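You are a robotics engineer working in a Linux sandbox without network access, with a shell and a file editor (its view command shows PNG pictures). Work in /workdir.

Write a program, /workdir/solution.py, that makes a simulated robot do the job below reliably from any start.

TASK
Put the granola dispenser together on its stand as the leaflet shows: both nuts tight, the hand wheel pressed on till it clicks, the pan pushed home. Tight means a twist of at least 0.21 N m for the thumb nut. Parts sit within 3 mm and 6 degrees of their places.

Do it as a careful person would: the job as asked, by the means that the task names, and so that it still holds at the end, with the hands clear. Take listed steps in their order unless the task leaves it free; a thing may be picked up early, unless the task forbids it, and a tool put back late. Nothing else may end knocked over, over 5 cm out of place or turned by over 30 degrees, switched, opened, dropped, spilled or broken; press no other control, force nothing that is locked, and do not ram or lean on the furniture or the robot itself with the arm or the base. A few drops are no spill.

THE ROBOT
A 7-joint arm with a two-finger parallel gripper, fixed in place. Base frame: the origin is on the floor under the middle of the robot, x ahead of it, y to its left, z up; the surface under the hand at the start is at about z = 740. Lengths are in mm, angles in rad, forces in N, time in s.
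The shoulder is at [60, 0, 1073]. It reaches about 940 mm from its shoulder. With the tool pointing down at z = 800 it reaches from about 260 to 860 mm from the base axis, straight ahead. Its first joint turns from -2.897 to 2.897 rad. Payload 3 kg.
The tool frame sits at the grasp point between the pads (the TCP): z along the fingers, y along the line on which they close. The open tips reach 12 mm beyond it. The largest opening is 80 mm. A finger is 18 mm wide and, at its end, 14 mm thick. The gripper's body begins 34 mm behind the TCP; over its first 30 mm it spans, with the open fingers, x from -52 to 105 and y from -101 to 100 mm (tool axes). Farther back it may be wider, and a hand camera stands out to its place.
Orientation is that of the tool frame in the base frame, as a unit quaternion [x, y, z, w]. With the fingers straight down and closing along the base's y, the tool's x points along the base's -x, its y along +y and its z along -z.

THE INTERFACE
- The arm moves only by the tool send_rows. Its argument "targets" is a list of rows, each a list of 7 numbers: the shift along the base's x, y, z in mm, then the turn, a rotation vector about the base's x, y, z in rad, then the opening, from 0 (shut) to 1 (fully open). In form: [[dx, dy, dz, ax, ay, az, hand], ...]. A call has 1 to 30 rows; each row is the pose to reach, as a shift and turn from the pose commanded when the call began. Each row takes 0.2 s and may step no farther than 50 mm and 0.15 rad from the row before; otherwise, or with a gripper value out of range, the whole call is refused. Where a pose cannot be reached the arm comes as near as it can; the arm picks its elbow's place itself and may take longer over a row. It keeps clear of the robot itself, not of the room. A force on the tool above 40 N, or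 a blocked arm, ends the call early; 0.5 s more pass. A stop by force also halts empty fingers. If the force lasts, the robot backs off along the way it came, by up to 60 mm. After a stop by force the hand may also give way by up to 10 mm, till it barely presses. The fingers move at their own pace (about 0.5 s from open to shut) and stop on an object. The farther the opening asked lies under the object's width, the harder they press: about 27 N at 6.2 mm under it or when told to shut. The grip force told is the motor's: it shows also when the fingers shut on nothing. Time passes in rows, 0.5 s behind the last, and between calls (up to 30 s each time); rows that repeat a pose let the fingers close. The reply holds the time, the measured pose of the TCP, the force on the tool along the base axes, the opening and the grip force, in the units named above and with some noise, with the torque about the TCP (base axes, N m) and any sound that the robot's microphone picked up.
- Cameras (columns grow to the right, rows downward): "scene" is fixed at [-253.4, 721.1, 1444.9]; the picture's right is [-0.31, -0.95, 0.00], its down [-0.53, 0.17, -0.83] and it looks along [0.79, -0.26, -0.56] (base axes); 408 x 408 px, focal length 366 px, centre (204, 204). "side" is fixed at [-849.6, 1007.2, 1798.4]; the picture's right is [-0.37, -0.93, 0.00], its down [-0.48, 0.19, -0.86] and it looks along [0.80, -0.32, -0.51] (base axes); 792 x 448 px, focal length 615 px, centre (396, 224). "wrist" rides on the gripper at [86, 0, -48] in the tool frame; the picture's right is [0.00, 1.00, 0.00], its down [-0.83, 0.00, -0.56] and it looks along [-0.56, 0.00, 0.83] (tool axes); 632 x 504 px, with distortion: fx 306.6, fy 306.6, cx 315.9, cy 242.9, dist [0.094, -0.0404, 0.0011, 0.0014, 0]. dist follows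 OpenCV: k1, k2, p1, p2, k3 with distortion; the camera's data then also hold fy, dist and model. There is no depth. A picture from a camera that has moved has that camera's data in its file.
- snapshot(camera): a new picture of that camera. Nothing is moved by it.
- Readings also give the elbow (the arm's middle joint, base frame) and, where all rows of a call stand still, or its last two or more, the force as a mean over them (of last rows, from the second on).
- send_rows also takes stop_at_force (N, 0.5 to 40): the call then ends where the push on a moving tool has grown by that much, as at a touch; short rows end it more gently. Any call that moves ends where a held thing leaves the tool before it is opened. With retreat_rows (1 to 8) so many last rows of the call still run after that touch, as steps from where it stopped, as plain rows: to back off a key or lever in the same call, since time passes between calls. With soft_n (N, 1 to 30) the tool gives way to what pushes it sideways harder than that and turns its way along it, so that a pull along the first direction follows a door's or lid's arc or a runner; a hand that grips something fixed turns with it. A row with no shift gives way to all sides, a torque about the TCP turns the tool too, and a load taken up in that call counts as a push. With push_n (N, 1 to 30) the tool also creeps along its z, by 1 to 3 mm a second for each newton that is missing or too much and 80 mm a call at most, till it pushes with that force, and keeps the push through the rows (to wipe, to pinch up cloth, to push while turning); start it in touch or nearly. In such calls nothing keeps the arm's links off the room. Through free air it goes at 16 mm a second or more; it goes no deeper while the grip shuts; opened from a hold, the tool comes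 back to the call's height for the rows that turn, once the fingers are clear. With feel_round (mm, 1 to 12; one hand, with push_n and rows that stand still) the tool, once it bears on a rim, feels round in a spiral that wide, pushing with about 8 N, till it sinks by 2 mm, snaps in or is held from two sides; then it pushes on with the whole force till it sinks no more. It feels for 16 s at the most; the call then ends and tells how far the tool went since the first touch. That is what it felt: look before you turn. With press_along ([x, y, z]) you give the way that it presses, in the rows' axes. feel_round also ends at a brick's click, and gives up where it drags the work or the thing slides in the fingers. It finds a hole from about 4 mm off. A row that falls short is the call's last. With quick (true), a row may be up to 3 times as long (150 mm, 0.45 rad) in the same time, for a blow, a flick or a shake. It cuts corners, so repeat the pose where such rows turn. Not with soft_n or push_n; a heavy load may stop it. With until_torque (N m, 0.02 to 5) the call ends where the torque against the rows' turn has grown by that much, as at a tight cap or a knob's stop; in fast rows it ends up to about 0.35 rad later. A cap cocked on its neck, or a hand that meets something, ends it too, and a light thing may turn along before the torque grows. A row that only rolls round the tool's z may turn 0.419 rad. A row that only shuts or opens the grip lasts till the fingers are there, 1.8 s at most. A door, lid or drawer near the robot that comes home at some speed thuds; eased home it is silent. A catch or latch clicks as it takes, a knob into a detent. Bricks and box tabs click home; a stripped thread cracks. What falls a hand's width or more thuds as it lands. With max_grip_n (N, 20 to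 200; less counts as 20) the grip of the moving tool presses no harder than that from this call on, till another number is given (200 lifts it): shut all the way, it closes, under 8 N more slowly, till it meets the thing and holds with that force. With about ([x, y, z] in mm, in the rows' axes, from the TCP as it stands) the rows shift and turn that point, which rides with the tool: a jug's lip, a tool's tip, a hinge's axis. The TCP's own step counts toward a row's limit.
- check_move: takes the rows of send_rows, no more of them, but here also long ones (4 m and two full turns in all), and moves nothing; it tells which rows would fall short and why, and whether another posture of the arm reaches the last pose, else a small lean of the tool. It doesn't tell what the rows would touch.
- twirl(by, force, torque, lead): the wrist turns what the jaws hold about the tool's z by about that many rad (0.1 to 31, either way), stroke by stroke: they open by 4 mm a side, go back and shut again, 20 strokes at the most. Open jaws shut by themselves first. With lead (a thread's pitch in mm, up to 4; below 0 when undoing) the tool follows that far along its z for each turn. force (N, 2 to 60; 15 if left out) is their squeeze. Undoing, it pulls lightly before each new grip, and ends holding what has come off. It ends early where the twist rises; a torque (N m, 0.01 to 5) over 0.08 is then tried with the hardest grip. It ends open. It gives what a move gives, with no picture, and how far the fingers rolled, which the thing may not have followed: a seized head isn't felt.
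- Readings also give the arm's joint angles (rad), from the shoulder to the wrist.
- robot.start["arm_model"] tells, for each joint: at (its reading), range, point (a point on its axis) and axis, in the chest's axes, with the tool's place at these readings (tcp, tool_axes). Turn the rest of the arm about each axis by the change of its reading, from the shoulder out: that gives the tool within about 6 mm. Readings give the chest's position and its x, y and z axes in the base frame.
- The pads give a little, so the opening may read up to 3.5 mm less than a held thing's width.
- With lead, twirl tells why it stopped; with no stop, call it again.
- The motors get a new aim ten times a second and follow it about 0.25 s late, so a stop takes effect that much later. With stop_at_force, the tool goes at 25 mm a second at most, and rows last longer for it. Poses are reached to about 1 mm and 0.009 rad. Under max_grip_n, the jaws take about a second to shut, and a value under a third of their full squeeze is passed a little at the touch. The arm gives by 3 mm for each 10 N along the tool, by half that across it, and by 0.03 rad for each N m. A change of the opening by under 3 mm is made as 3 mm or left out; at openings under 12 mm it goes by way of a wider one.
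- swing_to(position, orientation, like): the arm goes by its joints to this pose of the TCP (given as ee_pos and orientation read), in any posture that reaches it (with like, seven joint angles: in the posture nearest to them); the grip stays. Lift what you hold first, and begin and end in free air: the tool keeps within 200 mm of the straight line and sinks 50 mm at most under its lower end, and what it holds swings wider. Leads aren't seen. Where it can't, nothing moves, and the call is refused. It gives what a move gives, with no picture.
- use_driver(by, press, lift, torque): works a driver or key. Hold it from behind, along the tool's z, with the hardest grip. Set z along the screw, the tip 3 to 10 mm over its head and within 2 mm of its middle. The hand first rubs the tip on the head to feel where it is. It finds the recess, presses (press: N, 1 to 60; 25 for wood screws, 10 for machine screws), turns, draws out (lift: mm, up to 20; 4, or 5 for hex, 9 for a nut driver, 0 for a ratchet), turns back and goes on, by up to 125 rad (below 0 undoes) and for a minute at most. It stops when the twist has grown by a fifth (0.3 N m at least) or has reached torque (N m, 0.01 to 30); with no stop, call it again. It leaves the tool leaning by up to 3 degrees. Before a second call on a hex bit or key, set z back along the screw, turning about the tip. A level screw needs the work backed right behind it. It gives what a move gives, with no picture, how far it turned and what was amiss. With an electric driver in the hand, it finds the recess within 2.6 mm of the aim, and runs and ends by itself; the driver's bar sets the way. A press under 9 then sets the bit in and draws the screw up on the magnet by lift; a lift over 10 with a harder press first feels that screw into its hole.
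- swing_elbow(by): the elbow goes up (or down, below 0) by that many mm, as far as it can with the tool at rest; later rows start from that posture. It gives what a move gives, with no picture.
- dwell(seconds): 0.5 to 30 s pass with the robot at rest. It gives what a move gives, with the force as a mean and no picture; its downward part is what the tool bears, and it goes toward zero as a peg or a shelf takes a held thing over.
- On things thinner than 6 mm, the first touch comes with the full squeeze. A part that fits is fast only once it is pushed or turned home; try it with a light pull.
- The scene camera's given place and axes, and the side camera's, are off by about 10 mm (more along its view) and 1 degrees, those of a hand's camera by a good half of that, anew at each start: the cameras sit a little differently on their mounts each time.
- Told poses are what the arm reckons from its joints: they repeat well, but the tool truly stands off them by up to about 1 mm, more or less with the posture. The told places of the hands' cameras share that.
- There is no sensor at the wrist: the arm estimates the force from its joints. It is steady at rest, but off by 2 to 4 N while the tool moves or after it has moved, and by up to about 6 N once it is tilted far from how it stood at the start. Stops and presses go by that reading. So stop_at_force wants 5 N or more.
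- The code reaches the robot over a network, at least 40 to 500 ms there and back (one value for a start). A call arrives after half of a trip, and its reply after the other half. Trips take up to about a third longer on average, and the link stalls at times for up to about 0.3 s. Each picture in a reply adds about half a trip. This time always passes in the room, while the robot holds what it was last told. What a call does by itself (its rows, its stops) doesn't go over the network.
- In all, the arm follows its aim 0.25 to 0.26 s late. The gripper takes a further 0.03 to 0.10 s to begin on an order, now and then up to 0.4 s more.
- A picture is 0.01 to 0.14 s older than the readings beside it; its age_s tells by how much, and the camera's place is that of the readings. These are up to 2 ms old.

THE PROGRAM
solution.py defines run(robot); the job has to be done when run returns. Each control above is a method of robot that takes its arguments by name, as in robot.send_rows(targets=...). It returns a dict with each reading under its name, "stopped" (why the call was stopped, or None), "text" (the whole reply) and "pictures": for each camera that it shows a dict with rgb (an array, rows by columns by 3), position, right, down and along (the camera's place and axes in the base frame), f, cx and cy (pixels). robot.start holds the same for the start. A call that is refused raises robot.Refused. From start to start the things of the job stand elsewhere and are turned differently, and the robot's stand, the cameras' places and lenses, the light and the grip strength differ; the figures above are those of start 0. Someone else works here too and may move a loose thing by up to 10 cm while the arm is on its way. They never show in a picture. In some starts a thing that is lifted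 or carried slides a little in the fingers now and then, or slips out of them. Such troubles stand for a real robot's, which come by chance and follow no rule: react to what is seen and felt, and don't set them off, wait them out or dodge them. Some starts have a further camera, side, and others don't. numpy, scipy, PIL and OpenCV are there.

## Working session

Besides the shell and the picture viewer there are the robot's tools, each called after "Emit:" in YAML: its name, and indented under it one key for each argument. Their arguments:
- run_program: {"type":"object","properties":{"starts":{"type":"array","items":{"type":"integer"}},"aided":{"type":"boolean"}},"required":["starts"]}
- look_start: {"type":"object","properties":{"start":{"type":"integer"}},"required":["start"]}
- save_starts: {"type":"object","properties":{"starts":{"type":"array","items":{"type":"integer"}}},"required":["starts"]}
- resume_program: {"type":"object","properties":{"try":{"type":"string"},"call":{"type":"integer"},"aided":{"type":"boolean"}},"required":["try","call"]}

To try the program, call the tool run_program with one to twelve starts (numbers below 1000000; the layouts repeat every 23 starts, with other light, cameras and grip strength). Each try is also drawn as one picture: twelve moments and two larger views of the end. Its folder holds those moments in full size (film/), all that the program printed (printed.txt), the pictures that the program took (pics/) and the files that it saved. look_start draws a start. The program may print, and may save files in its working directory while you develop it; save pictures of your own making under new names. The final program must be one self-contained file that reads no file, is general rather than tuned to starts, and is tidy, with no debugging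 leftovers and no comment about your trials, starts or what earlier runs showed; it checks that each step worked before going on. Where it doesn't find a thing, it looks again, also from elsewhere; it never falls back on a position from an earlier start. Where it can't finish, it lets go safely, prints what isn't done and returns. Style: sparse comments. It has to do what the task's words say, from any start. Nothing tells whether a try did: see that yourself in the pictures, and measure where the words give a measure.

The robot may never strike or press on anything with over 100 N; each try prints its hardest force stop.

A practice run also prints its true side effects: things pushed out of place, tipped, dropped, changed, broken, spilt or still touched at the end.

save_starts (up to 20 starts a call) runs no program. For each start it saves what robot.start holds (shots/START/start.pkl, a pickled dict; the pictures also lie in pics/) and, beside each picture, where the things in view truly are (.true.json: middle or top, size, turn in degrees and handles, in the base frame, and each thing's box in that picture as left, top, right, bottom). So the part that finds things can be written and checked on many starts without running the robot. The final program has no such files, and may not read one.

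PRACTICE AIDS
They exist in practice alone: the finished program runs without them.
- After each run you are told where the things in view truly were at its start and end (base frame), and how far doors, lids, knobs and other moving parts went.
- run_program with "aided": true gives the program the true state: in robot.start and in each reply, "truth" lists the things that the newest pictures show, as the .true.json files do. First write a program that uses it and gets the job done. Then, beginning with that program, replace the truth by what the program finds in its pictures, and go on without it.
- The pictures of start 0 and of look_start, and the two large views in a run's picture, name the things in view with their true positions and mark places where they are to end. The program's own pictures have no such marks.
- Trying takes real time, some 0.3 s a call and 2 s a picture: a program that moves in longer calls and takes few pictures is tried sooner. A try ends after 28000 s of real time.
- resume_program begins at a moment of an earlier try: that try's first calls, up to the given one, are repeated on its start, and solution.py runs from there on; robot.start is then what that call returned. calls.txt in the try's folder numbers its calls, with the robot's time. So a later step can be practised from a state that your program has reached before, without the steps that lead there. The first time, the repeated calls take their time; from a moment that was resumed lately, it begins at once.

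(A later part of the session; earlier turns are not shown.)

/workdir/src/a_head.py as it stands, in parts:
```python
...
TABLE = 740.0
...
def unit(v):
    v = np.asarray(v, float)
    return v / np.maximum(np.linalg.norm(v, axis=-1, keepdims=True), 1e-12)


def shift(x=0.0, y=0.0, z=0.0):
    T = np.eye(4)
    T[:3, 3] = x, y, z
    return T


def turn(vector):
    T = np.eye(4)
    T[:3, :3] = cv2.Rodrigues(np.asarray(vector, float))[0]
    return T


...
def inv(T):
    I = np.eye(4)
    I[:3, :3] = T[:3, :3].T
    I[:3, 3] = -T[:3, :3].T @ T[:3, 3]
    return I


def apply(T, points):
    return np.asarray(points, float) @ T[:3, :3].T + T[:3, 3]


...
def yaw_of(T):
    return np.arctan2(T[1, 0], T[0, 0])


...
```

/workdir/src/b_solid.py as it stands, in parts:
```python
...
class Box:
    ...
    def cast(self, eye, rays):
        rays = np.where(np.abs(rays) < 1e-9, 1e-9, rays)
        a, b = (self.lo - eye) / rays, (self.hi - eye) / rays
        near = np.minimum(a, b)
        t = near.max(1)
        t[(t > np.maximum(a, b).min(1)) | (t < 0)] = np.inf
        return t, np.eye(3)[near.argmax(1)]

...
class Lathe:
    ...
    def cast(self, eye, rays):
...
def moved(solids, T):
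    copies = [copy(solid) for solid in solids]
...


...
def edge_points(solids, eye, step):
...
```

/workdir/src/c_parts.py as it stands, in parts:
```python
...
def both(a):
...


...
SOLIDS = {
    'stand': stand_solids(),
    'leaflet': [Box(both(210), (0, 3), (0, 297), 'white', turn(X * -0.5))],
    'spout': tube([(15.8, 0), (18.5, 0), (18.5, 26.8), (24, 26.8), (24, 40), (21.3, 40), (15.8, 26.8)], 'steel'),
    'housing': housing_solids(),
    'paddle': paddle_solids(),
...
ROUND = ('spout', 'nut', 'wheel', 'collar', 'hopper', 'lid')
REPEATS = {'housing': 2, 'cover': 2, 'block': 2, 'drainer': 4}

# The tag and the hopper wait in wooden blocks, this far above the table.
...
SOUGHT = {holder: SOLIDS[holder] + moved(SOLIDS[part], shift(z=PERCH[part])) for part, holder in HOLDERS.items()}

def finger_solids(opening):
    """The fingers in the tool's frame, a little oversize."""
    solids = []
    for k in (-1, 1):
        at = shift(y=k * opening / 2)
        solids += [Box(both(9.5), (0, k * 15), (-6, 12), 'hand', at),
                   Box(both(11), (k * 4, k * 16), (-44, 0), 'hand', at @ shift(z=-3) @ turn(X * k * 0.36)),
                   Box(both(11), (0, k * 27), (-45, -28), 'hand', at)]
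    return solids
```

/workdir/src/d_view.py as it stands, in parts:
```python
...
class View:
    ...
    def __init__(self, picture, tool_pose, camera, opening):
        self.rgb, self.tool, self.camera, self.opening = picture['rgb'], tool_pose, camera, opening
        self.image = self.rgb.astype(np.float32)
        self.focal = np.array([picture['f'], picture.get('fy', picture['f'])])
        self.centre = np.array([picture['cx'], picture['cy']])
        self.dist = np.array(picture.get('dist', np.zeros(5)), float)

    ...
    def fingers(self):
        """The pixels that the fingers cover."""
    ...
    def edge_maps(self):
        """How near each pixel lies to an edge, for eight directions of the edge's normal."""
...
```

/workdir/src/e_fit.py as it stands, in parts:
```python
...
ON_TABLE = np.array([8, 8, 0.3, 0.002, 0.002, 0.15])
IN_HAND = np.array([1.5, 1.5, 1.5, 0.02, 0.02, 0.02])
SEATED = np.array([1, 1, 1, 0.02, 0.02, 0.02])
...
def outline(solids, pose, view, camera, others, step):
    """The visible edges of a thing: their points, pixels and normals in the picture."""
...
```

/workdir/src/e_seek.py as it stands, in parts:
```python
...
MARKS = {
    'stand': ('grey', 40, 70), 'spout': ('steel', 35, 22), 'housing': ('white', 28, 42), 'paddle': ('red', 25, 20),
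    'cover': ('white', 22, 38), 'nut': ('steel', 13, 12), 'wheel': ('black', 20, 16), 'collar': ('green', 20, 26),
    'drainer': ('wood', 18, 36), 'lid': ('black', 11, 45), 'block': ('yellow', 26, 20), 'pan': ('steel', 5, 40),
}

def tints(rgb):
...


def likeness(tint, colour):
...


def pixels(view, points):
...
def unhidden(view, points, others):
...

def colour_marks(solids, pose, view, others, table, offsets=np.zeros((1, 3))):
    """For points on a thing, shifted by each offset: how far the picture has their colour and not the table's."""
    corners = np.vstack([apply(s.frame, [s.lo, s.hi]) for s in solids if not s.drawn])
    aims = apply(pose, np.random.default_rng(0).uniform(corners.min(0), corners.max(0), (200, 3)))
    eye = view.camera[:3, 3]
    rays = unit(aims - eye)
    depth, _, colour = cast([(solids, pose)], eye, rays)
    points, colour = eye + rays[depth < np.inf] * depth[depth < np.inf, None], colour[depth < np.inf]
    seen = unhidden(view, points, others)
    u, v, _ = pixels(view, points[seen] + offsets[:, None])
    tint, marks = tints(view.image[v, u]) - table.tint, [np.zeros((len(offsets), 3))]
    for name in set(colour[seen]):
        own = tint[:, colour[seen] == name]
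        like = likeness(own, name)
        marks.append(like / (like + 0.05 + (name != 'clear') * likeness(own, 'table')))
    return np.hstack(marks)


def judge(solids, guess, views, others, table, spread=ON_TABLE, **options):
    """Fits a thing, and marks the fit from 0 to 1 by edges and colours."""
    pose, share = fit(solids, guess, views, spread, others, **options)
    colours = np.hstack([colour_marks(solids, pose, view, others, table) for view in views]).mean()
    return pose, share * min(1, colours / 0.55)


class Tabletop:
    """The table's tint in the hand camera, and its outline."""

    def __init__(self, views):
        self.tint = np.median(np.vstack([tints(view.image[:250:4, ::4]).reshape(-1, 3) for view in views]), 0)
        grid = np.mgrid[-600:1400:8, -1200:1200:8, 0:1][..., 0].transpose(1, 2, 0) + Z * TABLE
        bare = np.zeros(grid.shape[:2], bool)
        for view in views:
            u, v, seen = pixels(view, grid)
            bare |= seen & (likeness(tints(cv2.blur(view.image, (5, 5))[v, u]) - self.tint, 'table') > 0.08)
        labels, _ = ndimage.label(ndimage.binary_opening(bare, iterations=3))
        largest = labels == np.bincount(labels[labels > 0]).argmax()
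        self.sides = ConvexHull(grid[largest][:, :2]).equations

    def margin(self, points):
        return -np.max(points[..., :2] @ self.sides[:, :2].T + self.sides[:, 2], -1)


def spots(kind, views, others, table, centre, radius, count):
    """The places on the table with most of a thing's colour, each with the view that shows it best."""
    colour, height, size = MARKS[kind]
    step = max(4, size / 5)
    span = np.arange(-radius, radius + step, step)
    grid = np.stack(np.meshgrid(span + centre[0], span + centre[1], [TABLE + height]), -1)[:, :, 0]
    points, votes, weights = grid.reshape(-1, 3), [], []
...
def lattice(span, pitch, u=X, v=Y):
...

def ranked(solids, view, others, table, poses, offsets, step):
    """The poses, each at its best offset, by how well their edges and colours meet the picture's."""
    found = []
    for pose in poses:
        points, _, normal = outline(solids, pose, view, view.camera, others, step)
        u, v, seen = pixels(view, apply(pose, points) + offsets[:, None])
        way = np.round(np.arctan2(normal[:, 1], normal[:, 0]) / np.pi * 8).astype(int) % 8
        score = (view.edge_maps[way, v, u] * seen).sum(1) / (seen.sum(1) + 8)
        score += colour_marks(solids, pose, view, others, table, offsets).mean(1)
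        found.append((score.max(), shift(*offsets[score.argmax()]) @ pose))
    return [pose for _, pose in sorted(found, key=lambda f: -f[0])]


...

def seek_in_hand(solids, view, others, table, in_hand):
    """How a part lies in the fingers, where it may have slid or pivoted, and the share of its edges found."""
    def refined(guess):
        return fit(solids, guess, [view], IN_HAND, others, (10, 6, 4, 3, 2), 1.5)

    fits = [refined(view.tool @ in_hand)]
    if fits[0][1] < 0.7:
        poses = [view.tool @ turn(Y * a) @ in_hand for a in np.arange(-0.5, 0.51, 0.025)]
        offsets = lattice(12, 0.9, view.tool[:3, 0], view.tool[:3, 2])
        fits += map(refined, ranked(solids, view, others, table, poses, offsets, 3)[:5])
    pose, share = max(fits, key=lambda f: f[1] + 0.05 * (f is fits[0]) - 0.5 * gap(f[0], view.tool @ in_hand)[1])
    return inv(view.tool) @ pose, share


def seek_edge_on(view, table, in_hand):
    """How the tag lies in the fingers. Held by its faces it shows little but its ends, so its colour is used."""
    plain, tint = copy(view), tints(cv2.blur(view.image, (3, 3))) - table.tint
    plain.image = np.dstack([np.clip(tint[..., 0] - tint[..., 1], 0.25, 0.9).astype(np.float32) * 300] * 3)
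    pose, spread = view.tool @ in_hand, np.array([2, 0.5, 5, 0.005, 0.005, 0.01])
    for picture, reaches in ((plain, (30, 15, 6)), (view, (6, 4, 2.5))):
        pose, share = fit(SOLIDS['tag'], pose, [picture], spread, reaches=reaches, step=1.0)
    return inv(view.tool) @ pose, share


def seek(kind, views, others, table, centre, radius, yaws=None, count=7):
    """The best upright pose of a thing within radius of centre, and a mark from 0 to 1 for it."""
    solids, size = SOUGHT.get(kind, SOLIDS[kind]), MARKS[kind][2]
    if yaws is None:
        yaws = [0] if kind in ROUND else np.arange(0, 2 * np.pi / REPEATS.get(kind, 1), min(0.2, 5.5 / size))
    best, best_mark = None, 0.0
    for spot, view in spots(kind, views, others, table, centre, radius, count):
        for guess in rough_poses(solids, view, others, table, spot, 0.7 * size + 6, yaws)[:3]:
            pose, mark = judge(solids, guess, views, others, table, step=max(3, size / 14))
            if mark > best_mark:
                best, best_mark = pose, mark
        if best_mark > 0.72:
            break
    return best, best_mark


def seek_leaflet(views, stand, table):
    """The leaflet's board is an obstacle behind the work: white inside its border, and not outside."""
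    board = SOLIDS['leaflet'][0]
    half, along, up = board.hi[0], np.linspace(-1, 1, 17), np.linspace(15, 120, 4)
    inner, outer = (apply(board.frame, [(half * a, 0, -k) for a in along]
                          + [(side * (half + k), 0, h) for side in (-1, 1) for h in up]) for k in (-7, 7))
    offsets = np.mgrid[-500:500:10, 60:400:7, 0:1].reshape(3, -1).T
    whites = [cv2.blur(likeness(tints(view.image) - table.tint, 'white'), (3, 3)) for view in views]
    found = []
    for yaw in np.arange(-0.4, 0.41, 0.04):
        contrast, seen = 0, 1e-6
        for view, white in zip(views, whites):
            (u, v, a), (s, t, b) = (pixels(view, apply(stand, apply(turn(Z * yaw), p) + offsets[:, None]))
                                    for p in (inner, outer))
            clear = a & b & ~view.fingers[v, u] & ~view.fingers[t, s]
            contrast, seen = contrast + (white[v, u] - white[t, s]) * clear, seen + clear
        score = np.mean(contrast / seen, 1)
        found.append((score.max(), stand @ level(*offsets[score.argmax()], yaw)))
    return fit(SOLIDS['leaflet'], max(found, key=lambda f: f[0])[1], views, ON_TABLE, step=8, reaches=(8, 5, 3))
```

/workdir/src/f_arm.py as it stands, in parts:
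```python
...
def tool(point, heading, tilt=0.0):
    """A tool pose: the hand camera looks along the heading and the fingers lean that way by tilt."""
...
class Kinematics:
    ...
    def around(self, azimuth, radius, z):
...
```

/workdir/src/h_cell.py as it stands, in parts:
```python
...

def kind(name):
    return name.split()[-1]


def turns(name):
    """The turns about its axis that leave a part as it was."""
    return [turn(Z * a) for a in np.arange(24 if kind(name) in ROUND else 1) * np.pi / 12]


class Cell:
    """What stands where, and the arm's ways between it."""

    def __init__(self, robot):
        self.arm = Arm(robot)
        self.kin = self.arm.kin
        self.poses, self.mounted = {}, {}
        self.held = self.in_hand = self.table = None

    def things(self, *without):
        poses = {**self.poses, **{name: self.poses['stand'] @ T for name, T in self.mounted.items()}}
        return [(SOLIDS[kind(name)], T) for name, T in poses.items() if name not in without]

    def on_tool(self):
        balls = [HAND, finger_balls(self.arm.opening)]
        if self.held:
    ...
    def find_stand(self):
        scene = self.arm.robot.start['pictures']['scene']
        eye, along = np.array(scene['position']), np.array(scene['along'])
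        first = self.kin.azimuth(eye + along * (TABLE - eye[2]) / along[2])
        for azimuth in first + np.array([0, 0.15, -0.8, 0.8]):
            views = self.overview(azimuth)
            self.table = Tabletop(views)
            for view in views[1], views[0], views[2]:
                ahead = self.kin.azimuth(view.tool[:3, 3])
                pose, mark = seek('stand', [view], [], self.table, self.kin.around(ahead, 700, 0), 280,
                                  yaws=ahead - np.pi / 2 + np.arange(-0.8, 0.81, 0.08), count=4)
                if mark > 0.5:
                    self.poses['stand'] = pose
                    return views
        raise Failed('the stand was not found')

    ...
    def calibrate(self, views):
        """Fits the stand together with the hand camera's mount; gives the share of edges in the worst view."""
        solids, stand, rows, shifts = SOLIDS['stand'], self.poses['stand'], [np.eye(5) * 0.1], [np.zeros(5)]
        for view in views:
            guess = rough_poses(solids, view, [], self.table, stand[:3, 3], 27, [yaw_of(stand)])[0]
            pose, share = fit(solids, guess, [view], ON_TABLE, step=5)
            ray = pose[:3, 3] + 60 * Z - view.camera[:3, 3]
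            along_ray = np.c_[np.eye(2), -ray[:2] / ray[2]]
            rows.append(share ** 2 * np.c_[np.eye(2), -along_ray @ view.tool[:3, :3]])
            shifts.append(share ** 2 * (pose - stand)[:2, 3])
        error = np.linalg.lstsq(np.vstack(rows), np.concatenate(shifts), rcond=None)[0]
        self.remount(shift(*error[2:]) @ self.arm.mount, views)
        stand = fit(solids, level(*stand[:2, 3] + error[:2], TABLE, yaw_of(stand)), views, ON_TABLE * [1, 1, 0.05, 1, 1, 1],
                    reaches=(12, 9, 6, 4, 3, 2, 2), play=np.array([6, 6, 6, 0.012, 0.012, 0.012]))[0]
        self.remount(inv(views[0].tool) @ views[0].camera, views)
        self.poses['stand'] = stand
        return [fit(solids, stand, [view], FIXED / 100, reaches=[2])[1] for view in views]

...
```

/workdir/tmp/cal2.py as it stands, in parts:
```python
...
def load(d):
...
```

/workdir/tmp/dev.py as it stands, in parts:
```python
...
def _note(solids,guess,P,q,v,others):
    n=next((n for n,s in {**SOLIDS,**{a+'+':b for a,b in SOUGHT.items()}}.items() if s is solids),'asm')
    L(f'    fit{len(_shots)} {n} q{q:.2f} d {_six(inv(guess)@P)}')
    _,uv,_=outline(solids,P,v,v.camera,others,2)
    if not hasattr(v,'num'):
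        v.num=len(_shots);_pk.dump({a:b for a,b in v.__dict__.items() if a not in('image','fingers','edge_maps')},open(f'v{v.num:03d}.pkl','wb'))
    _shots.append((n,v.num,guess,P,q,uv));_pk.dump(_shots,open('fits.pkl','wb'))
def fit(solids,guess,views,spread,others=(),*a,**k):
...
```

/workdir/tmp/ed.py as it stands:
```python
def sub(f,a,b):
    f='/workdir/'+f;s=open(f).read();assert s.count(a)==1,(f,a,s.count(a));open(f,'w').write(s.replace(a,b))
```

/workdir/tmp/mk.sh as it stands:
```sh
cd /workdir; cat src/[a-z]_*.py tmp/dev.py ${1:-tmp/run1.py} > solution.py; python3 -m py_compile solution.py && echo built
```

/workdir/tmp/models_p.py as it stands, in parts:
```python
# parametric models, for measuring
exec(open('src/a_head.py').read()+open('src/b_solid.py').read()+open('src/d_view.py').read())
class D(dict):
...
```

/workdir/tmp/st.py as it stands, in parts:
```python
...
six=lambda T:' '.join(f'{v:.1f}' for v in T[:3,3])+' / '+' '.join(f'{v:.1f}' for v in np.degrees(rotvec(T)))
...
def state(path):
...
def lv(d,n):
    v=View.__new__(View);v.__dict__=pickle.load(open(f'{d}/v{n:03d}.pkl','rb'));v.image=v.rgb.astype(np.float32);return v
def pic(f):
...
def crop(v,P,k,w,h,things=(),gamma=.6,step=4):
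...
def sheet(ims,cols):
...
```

```bash
cd /workdir; grep -v "    fit" runs/020_start29/log.txt | cut -c1-200 | awk 'NR>22' | head -75; cat > tmp/p8.py <<'EOF'
exec(open('/workdir/tmp/st.py').read())
d='runs/020_start29';j=state(d+'/state_pan.pkl');ims=[]
S=j.poses['stand']
for n in (100,101):
    try: ims.append(crop(lv(d,n),apply(S,(0,50,15)),3,400,330))
    except Exception as e: print(e)
for n in (102,103,104,105,111,112):
    try: ims.append(crop(lv(d,n),apply(j.poses['block'],(0,0,25)),2.5,400,330,gamma=.8))
    except Exception as e: print(e)
sheet(ims,3)
EOF
python3 tmp/p8.py
```

```text
  #18 send_5 {'stop_at_force': 8} t721 p[762.6, 334.4, 784.4] F[1.0, -0.9, 1.7] T[-0.04, 0.06, 0.33] o41.8 g0.0 
  #19 send_12 {'stop_at_force': 7} t724 p[762.7, 344.1, 756.2] F[-1.0, -0.3, 1.3] T[0.06, -0.16, 0.14] o41.8 g0.1 
  #20 send_3  t726 p[762.7, 344.1, 756.1] F[-0.7, -1.0, 1.0] T[0.12, -0.09, 0.14] o27.7 g27.2 
grasp -> (True, 't20/a0 w26')
  #21 send_4  t727 p[762.5, 344.2, 770.4] F[-0.2, -1.3, 0.8] T[-0.08, -0.15, 0.04] o27.7 g27.3 
  #22 send_6  t729 p[762.1, 344.2, 815.2] F[0.0, -1.3, 0.6] T[0.0, -0.05, 0.03] o27.7 g27.8 
  #23 send_30  t742 p[528.1, 37.3, 857.6] F[-1.2, -1.4, 1.2] T[0.11, 0.09, 0.26] o27.7 g27.0 
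  #24 send_8  t744 p[635.1, 31.1, 803.9] F[-0.9, -1.7, -0.6] T[0.06, 0.07, 0.03] o27.7 g27.2 
sight
sight -> in hand -0.2 0.8 0.2 / -0.0 -0.2 0.1 stand 735.8 30.1 739.5 / -0.1 0.3 -90.2
  #26 send_4  t746 p[635.4, 30.3, 778.0] F[-1.8, -0.4, -0.3] T[-0.11, 0.03, 0.1] o27.7 g26.9 
sight
sight -> in hand -1.5 -1.0 0.2 / -0.7 0.2 1.1 stand 736.2 30.3 739.5 / -0.2 0.3 -90.0
lower 6.5
  #28 send_3  t748 p[637.0, 29.7, 771.7] F[-1.4, -1.6, -1.7] T[-0.04, 0.03, 0.02] o27.7 g27.2 
  #29 send_11 {'stop_at_force': 6} t750 p[637.4, 30.6, 764.2] F[-1.0, -1.3, 1.1] T[0.02, -0.03, 0.13] o27.7 g26.7 stopped in row 11: FORCE
  #30 send_4 {'stop_at_force': 6} t752 p[637.4, 30.0, 763.9] F[0.5, -1.5, 1.2] T[-0.09, 0.07, 0.11] o27.7 g27.5 stopped in row 4: FORCE
lower -> (np.float64(1.124190975048874), '-0.3 0.2 1.1 / 0.0 0.2 0.3')
  #31 send_3  t753 p[637.4, 29.5, 763.8] F[-1.3, -0.5, 1.4] T[-0.17, -0.21, 0.19] o34.7 g0.0 
  #32 send_3  t754 p[632.8, 29.9, 775.1] F[-1.9, -2.9, 2.0] T[0.17, -0.25, 0.15] o34.7 g0.0 
  #33 send_5  t756 p[619.0, 30.0, 813.0] F[-0.9, -1.6, 0.3] T[0.19, -0.24, 0.17] o34.7 g0.0 
  #34 send_3  t757 p[592.1, 29.7, 792.7] F[-1.3, -1.4, -0.3] T[-0.14, -0.12, 0.2] o34.7 g0.1 
  #35 send_3  t759 p[592.1, 29.6, 792.7] F[-1.2, -1.3, 0.0] T[-0.12, -0.1, 0.2] o0.0 g21.0 
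  #36 send_4  t760 p[605.5, 30.3, 764.9] F[-0.1, -2.0, 0.3] T[-0.03, -0.06, 0.19] o0.0 g20.9 
  #37 send_25 {'stop_at_force': 10} t765 p[653.7, 30.2, 764.3] F[-1.4, -1.8, -0.2] T[0.05, 0.06, -0.02] o0.0 g21.3 stopped in row 22: FORCE
  #38 send_14 {'stop_at_force': 28} t768 p[653.7, 30.8, 762.3] F[-2.4, -3.1, -0.5] T[0.26, -0.02, 0.11] o0.0 g20.7 stopped in row 13: FORCE
  #39 send_1  t769 p[652.6, 30.2, 764.3] F[-0.7, -0.9, -0.3] T[0.09, 0.03, 0.05] o0.0 g21.6 
  #40 send_3  t770 p[642.5, 30.6, 764.3] F[-0.3, -1.5, 0.2] T[0.04, -0.01, 0.16] o0.0 g21.5 
  #41 send_4  t772 p[625.5, 30.5, 800.7] F[-2.2, 0.8, 0.6] T[-0.17, -0.16, 0.05] o0.0 g20.8 
  #42 send_3  t773 p[625.3, 30.4, 800.8] F[-2.3, 0.8, 0.7] T[-0.19, -0.17, 0.05] o60.1 g0.0 
measure pan
measure -> (np.float64(0.85), '0.4 -1.8 1.0 / 0.1 0.0 0.1')
  #44 send_22  t779 p[751.1, 117.3, 871.3] F[-5.3, 3.0, 2.9] T[-0.04, -0.1, 0.07] o60.7 g1.0 
  #46 send_30  t786 p[566.8, -39.7, 919.9] F[0.0, -1.0, 0.9] T[-0.14, 0.02, 0.01] o60.1 g0.1 
  #47 send_6  t788 p[752.1, -56.0, 871.0] F[-5.7, -3.0, 5.2] T[0.23, 0.29, 0.17] o61.2 g2.6 
  #49 send_23  t794 p[592.6, 30.5, 791.9] F[-0.7, -0.5, 1.9] T[-0.11, 0.21, 0.1] o60.1 g0.1 
  #50 send_3  t796 p[592.8, 30.5, 791.9] F[-1.2, -0.9, 2.3] T[-0.08, 0.2, 0.11] o0.0 g19.5 
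  #51 send_4  t797 p[605.0, 30.3, 765.3] F[-1.2, -2.6, 1.7] T[0.22, -0.05, 0.21] o0.0 g19.3 
  #52 send_27 {'stop_at_force': 10} t802 p[653.6, 30.4, 764.1] F[-1.3, -1.8, 1.2] T[0.12, 0.25, 0.13] o0.0 g19.3 stopped in row 23: FORCE
  #53 send_18 {'stop_at_force': 37} t806 p[654.0, 30.6, 759.2] F[-4.7, -2.1, 0.1] T[0.36, -0.02, 0.1] o0.0 g19.3 stopped in row 16: FORCE
  #54 send_1  t807 p[652.9, 30.7, 759.9] F[-1.7, -2.0, 1.6] T[0.34, -0.07, 0.11] o0.0 g19.3 
  #55 send_3  t808 p[643.5, 30.2, 765.9] F[-1.8, -0.6, -0.6] T[0.1, -0.26, 0.08] o0.0 g19.2 
  #56 send_5  t810 p[626.5, 30.2, 802.0] F[-1.4, -2.1, 1.6] T[0.24, 0.05, 0.15] o0.0 g18.9 
  #57 send_3  t811 p[626.6, 30.2, 801.9] F[-1.3, -2.1, 1.8] T[0.25, 0.04, 0.16] o60.1 g0.0 
HARD 37.36014374176652
measure pan
measure -> (np.float64(0.83), '0.6 -2.1 0.8 / -0.1 -0.1 -0.0')
STATE pan call 58
  #59 send_30  t820 p[537.5, 150.0, 976.6] F[-1.3, -1.1, 1.0] T[0.06, -0.13, -0.05] o60.1 g0.2 
  #60 send_11  t823 p[832.5, 241.0, 886.5] F[-0.3, -0.9, 0.1] T[0.05, 0.2, 0.06] o60.1 g0.1 
  #62 send_7  t825 p[835.3, 235.7, 885.7] F[-0.9, -2.0, 1.4] T[0.27, -0.06, 0.07] o60.1 g0.0 
no view 104
  #64 send_23  t831 p[785.3, 227.8, 870.6] F[-0.9, -0.9, 1.0] T[0.1, -0.01, 0.01] o60.1 g0.0 
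  #65 swing  t833 p[784.8, 227.5, 871.0] F[0.0, -1.4, 2.0] T[-0.06, -0.03, 0.06] o60.1 g0.1 
pick tag
choose_draw tag
choose_draw -> (np.float64(5.5), 't25/a0 w70')
grasp tag block
  #67 send_3  t843 p[784.7, 227.8, 870.4] F[0.0, -1.3, 2.0] T[-0.09, -0.03, 0.03] o79.9 g0.1 
  #68 send_6  t845 p[816.8, 241.1, 810.6] F[-1.7, -2.3, 0.7] T[0.09, -0.23, 0.02] o79.9 g0.1 
  #70 send_3  t846 p[819.9, 240.9, 806.6] F[-0.6, -3.1, 1.0] T[0.03, 0.02, 0.17] o79.9 g0.0 
  #71 send_5 {'stop_at_force': 8} t848 p[829.7, 241.7, 783.5] F[-0.6, -1.9, -0.3] T[0.11, -0.12, 0.15] o79.9 g0.1 
  #72 send_12 {'stop_at_force': 7} t851 p[842.4, 243.0, 756.5] F[-0.5, -1.0, -0.2] T[0.26, -0.13, 0.11] o79.9 g0.3 
  #73 send_3  t852 p[842.6, 242.1, 756.1] F[-0.9, -2.2, 2.1] T[0.34, 0.01, 0.25] o69.7 g27.1 
grasp -> (True, 't25/a0 w70')
  #74 send_6  t854 p[802.5, 250.6, 757.0] F[-1.5, -1.2, 0.1] T[-0.11, -0.12, 0.12] o69.7 g27.0 
  #75 send_3  t856 p[802.4, 250.6, 756.9] F[-1.8, -1.1, 0.1] T[-0.09, -0.15, 0.13] o79.7 g0.0 
  #76 send_6  t858 p[779.9, 239.2, 811.6] F[-1.1, -0.9, 0.1] T[0.0, 0.05, -0.08] o79.7 g0.1 
grasp tag tag
  #77 send_3  t860 p[779.9, 239.1, 811.6] F[-0.8, -1.1, 0.2] T[0.02, 0.04, -0.04] o20.5 g0.1 
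  #78 send_19  t864 p[784.4, 292.3, 833.3] F[-2.4, -1.6, 0.0] T[0.14, -0.17, 0.1] o20.5 g0.0 
  #80 send_3  t866 p[781.8, 290.2, 829.4] F[0.2, -1.1, 0.6] T[0.11, 0.05, -0.03] o20.5 g0.1 
  #81 send_6 {'stop_at_force': 8} t868 p[788.1, 279.2, 807.8] F[0.1, -1.0, -0.2] T[0.3, 0.08, -0.02] o20.5 g0.0 
  #82 send_13 {'stop_at_force': 7} t871 p[794.3, 265.8, 781.3] F[-1.1, 0.3, 0.1] T[-0.03, -0.25, 0.07] o20.5 g0.0 
  #83 send_3  t872 p[794.3, 265.8, 781.5] F[-1.2, 0.1, 0.5] T[-0.02, -0.25, 0.07] o4.0 g27.1 
[Errno 2] No such file or directory: 'runs/020_start29/v104.pkl'
```

View /workdir/tmp/a.png

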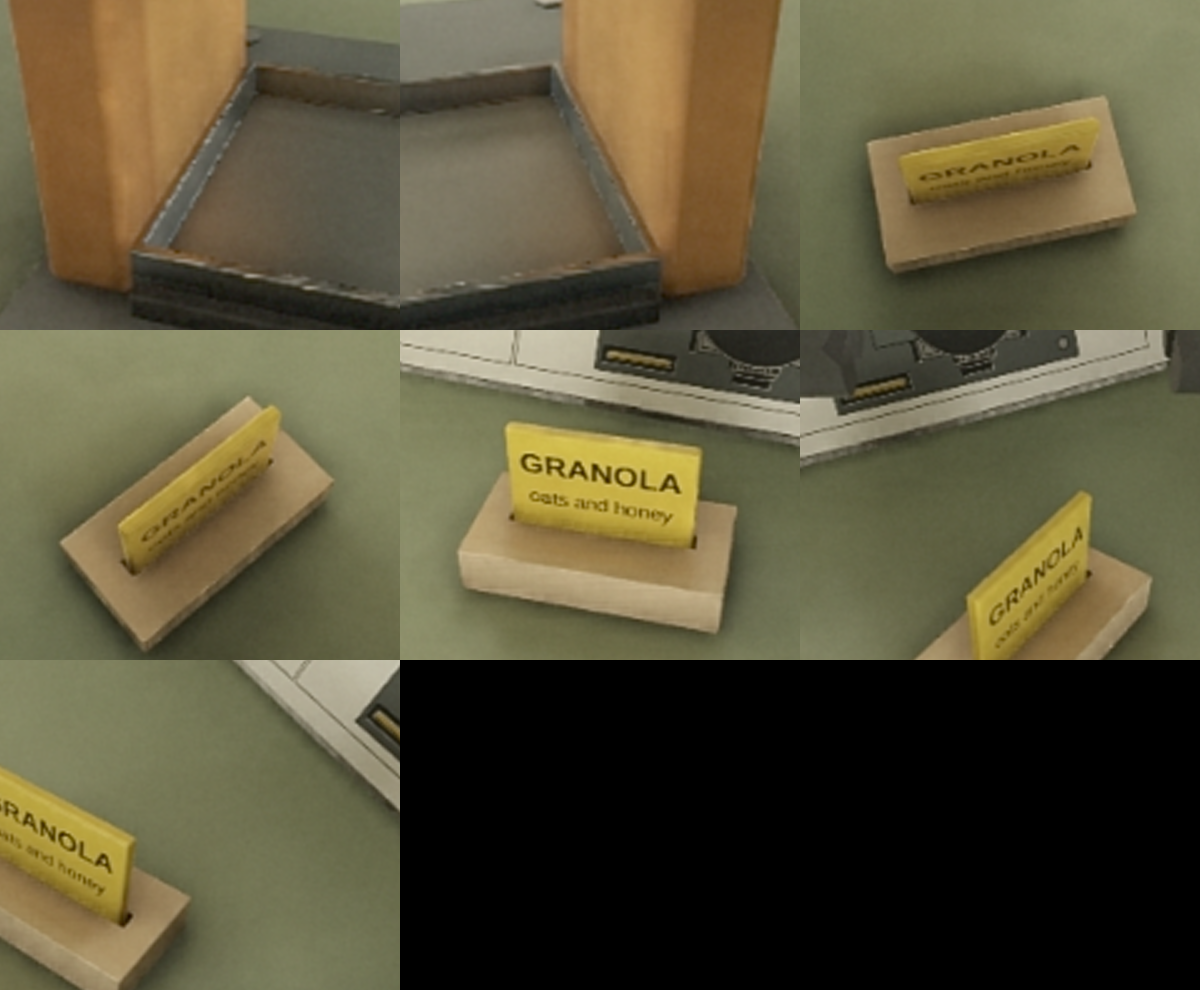

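```bash
cd /workdir; cat > tmp/e1.py <<'EOF'
exec(open('/workdir/tmp/ed.py').read())
# parts
sub('src/c_parts.py',"""REPEATS = {'housing': 2, 'cover': 2, 'block': 2, 'drainer': 4}
""","""REPEATS = {'housing': 2, 'cover': 2, 'tag': 2, 'block': 2, 'drainer': 4}

# How far from upright a part that has fallen may come to rest, in degrees about its x.
TIPS = {'spout': (78, 180), 'nut': (36, 90, 180), 'wheel': (52, 90, 180), 'collar': (69, 90, 180),
        'hopper': (12, 24, 36, 46, 56, 68, 79, 90, 180), 'tag': (20, 45, 70, 90)}
""")
sub('src/c_parts.py',"""def finger_solids(opening):""",'''def kind(name):
    return name.split()[-1]


@cache
def corners(name):
    return edge_points(SOLIDS[kind(name)], Z * 1e4, 1.5)[0]


def middle(name):
    return (corners(name).min(0) + corners(name).max(0)) / 2 * Z


def lying(name, tip):
    """A part tipped by this angle, resting on z = 0 with its middle over the origin."""
    T = turn(X * tip) @ shift(*-middle(name))
    return shift(z=-apply(T, corners(name))[:, 2].min()) @ T


def tip_of(pose):
    return np.arctan2(pose[2, 1], pose[2, 2])


def finger_solids(opening):''')
sub('src/h_cell.py','''def kind(name):
    return name.split()[-1]


''','')
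# fit
sub('src/e_fit.py',"IN_HAND = ","LOOSE = np.array([8, 8, 8, 0.15, 0.15, 0.15])\nIN_HAND = ")
# seek
s=open('/workdir/src/e_seek.py').read()
a=s.index('def colour_marks');b=s.index('class Tabletop')
s=s[:a]+'''def colour_marks(solids, pose, view, others, table, offsets=np.zeros((1, 3))):
    """For points on a thing, shifted by each offset: how far the picture has their colour and not the table's."""
    box = np.vstack([apply(s.frame, [s.lo, s.hi]) for s in solids if not s.drawn])
    aims = apply(pose, np.random.default_rng(0).uniform(box.min(0), box.max(0), (200, 3)))
    eye = view.camera[:3, 3]
    rays = unit(aims - eye)
    depth, _, colour = cast([(solids, pose)], eye, rays)
    points, colour = eye + rays[depth < np.inf] * depth[depth < np.inf, None], colour[depth < np.inf]
    seen, marks = unhidden(view, points, others), [np.zeros((len(offsets), 3))]
    for name in set(colour[seen]):
        u, v, _ = pixels(view, points[seen & (colour == name)] + offsets[:, None])
        marks.append(table.colour_map(view, name)[v, u])
    return np.hstack(marks)


def judge(solids, guess, views, others, table, spread=ON_TABLE, **options):
    """Fits a thing, and marks the fit from 0 to 1 by edges and colours. The spread is in the room's axes."""
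    place = shift(*guess[:3, 3])
    pose, share = fit(moved(solids, inv(place) @ guess), place, views, spread, others, **options)
    pose = pose @ inv(place) @ guess
    colours = np.hstack([colour_marks(solids, pose, view, others, table) for view in views]).mean()
    return pose, share * min(1, colours / 0.55)


'''+s[b:]
s=s.replace('''        return -np.max(points[..., :2] @ self.sides[:, :2].T + self.sides[:, 2], -1)
''','''        return -np.max(points[..., :2] @ self.sides[:, :2].T + self.sides[:, 2], -1)

    def colour_map(self, view, colour):
        if colour not in view.maps:
            tint = tints(view.image) - self.tint
            like = likeness(tint, colour)
            view.maps[colour] = like / (like + 0.05 + (colour != 'clear') * likeness(tint, 'table'))
        return view.maps[colour]
''')
s=s.replace("'block': ('yellow', 26, 20), 'pan': ('steel', 5, 40),","'block': ('yellow', 26, 20), 'pan': ('steel', 5, 40),\n    'hopper': ('clear', 52, 52), 'tag': ('yellow', 10, 22),")
a=s.index('def ranked');b=s.index('def seek_in_hand')
s=s[:a]+'''def ranked(solids, views, others, table, poses, offsets, step):
    """The poses, each at its best offset, by how well their edges and colours meet the pictures'."""
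    found = []
    for pose in poses:
        score = 0
        for view in views:
            points, _, normal = outline(solids, pose, view, view.camera, others, step)
            u, v, seen = pixels(view, apply(pose, points) + offsets[:, None])
            way = np.round(np.arctan2(normal[:, 1], normal[:, 0]) / np.pi * 8).astype(int) % 8
            score += (view.edge_maps[way, v, u] * seen).sum(1) / (seen.sum(1) + 8)
            score += colour_marks(solids, pose, view, others, table, offsets).mean(1)
        found.append((score.max(), shift(*offsets[score.argmax()]) @ pose))
    return [pose for _, pose in sorted(found, key=lambda f: -f[0])]


def rough_poses(solids, view, others, table, spot, span, rests):
    poses = [shift(*spot) @ rest for rest in rests]
    return ranked(solids, [view], others, table, poses, lattice(span, max(2.5, span / 9)), max(4, span / 5))


def rests_of(name, fallen=False):
    """The ways in which a thing may rest on the table."""
    rests = []
    for tip in (0, *TIPS.get(name, ()) * fallen):
        yaws = np.arange(0, 2 * np.pi / (1 if tip else REPEATS.get(name, 1)), min(0.2, 5.5 / MARKS[name][2]) + 0.1 * (tip > 0))
        rests += [turn(Z * yaw) @ lying(name, np.radians(tip)) for yaw in ([0] if name in ROUND and tip % 180 == 0 else yaws)]
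    return rests


'''+s[b:]
s=s.replace("ranked(solids, view, others, table, poses, offsets, 3)","ranked(solids, [view], others, table, poses, offsets, 3)")
a=s.index('def seek_edge_on');b=s.index('def seek_leaflet')
s=s[:a]+'''def seek_edge_on(view, table, in_hand):
    """How far the tag has slid in the fingers. Held by its faces, it shows only where its yellow strip ends."""
    tag = view.tool @ in_hand
    eye = apply(inv(tag), view.camera[:3, 3])
    ahead = unit((middle('tag') - eye) * [1, 0, 1])
    aside = np.cross(Y, ahead)
    slopes = np.arange(-0.6, 0.6, 0.001)
    u, v, _ = pixels(view, apply(tag, eye * [1, 0, 1] + (ahead + slopes[:, None] * aside) * np.linalg.norm(middle('tag') - eye)))
    tint = tints(cv2.blur(view.image, (3, 3))[v, u]) - table.tint
    runs, count = ndimage.label(ndimage.binary_closing(tint[:, 0] - tint[:, 1] > 0.5, iterations=25))
    if not count:
        return in_hand, 0.0
    ends = slopes[runs == np.bincount(runs[runs > 0]).argmax()][[0, -1]]
    slides = lattice(14, 0.2, X, Z)
    rays = slides[:, None] + np.array(list(product(both(25), [0], (0, 40)))) - eye
    seen = (rays @ aside) / (rays @ ahead)
    misfit = np.hypot(seen.min(1) - ends[0], seen.max(1) - ends[1]) + 0.001 * np.linalg.norm(slides, axis=1)
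    return in_hand @ shift(*slides[misfit.argmin()]), float(misfit.min() < 0.025)


def top_up(pose, views):
    """The tag's pose, turned so that its printed half is its top."""
    patch = np.array(list(product(range(-20, 21), [0], np.arange(26, 34))))
    over = shift(*middle('tag')) @ turn(Y * np.pi) @ shift(*-middle('tag'))

    def lightness(T):
        return sum(view.image[pixels(view, apply(T, patch))[1::-1]][:, 1].mean() for view in views)

    return min(pose, pose @ over, key=lightness)


def seek(name, views, others, table, centre, radius, rests, count=7):
    """The best pose of a thing within radius of centre, and a mark from 0 to 1 for it."""
    solids, size = SOUGHT.get(name, SOLIDS[name]), MARKS[name][2]
    best, best_mark = None, 0.0
    for spot, view in spots(name, views, others, table, centre, radius, count):
        for guess in rough_poses(solids, view, others, table, spot, 0.7 * size + 6, rests)[:3]:
            pose, mark = judge(solids, guess, views, others, table, step=max(3, size / 14))
            if mark > best_mark:
                best, best_mark = pose, mark
        if best_mark > 0.72:
            break
    return best, best_mark


def seek_closely(name, views, others, table, poses):
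    """As seek, in close views of a part that is near one of the poses, but may lean or lie on something."""
    solids, size = SOLIDS[name], MARKS[name][2]
    pitch = max(2, size / 12)
    offsets = np.vstack([lattice(5 * pitch, pitch) + Z * z for z in np.arange(0, 24, pitch)])
    best, best_mark = None, 0.0
    for guess in ranked(solids, views, others, table, poses, offsets, max(3, size / 6))[:6]:
        for spread, lift, bonus in ((LOOSE, 0, 0), (ON_TABLE, TABLE - apply(guess, corners(name))[:, 2].min(), 0.04)):
            if lift > -5:
                pose, mark = judge(solids, shift(z=lift) @ guess, views, others, table, spread,
                                   reaches=(12, 8, 5, 3, 2, 2), step=max(1.5, size / 16))
                if mark + bonus > best_mark:
                    best, best_mark = pose, mark + bonus
    return best, best_mark


'''+s[b:]
open('/workdir/src/e_seek.py','w').write(s)
sub('src/d_view.py',"        self.image = self.rgb.astype(np.float32)\n","        self.image, self.maps = self.rgb.astype(np.float32), {}\n")
sub('src/h_cell.py',"""                pose, mark = seek('stand', [view], [], self.table, self.kin.around(ahead, 700, 0), 280,
                                  yaws=ahead - np.pi / 2 + np.arange(-0.8, 0.81, 0.08), count=4)
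""","""                rests = [turn(Z * (ahead - np.pi / 2 + yaw)) for yaw in np.arange(-0.8, 0.81, 0.08)]
                pose, mark = seek('stand', [view], [], self.table, self.kin.around(ahead, 700, 0), 280, rests, 4)
""")
sub('src/h_cell.py',"27, [yaw_of(stand)])[0]","27, [turn(Z * yaw_of(stand))])[0]")
sub('tmp/st.py',"v.image=v.rgb.astype(np.float32);return v","v.image=v.rgb.astype(np.float32);v.maps={};return v")
sub('tmp/dev.py',"not in('image','fingers','edge_maps')","not in('image','fingers','edge_maps','maps')")
EOF
python3 tmp/e1.py; cat > tmp/p6.py <<'EOF'
exec(open('/workdir/tmp/st.py').read())
d='runs/019_start29';F=pickle.load(open(d+'/fits.pkl','rb'));ims=[];j=state(d+'/state_pan.pkl')
H=inv(lv(d,12).tool)@F[12][2]
for i,dz in ((12,0),(14,0),(16,0),(16,8),(14,-8)):
    v=lv(d,F[i][1]);G,q=seek_edge_on(v,j.table,H@shift(z=dz));print(i,round(q,2),six(inv(H)@G))
    ims.append(crop(v,apply(v.tool@G,[0,0,20]),2,200,600,[(SOLIDS['tag'],v.tool@G)],step=1,gamma=.8))
sheet(ims,5)
for n in SOLIDS: print(n,middle(n),lying(n,0)[:3,3])
EOF
python3 tmp/p6.py
```

```text
12 1.0 1.8 0.0 -0.8 / 0.0 0.0 0.0
14 1.0 1.8 0.0 -0.8 / 0.0 0.0 0.0
16 1.0 1.8 0.0 -0.8 / 0.0 0.0 0.0
16 1.0 2.0 0.0 -0.4 / 0.0 0.0 0.0
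14 1.0 1.8 0.0 -0.8 / 0.0 0.0 0.0
stand [-0.   0.  91.5] [0. 0. 0.]
leaflet [  0.           0.         129.60187213] [0.         0.         1.43827662]
spout [ 0.  0. 20.] [0. 0. 0.]
housing [ 0.  0. 22.] [0. 0. 0.]
paddle [ 0. -0. 21.] [ 0.          0.         -0.25821063]
cover [ 0.  0. 20.] [0. 0. 0.]
nut [0.  0.  7.5] [0. 0. 0.]
wheel [ 0.    0.   11.75] [0. 0. 0.]
collar [ 0.   0.  11.5] [0. 0. 0.]
hopper [ 0.   0.  55.9] [0. 0. 0.]
drainer [ 0.   0.  11.1] [0. 0. 0.]
lid [ 0.  0. 16.] [0. 0. 0.]
tag [ 0.  0. 20.] [0. 0. 0.]
block [0.  0.  6.6] [0. 0. 0.]
pan [ 0.   -0.    7.25] [0. 0. 0.]
```

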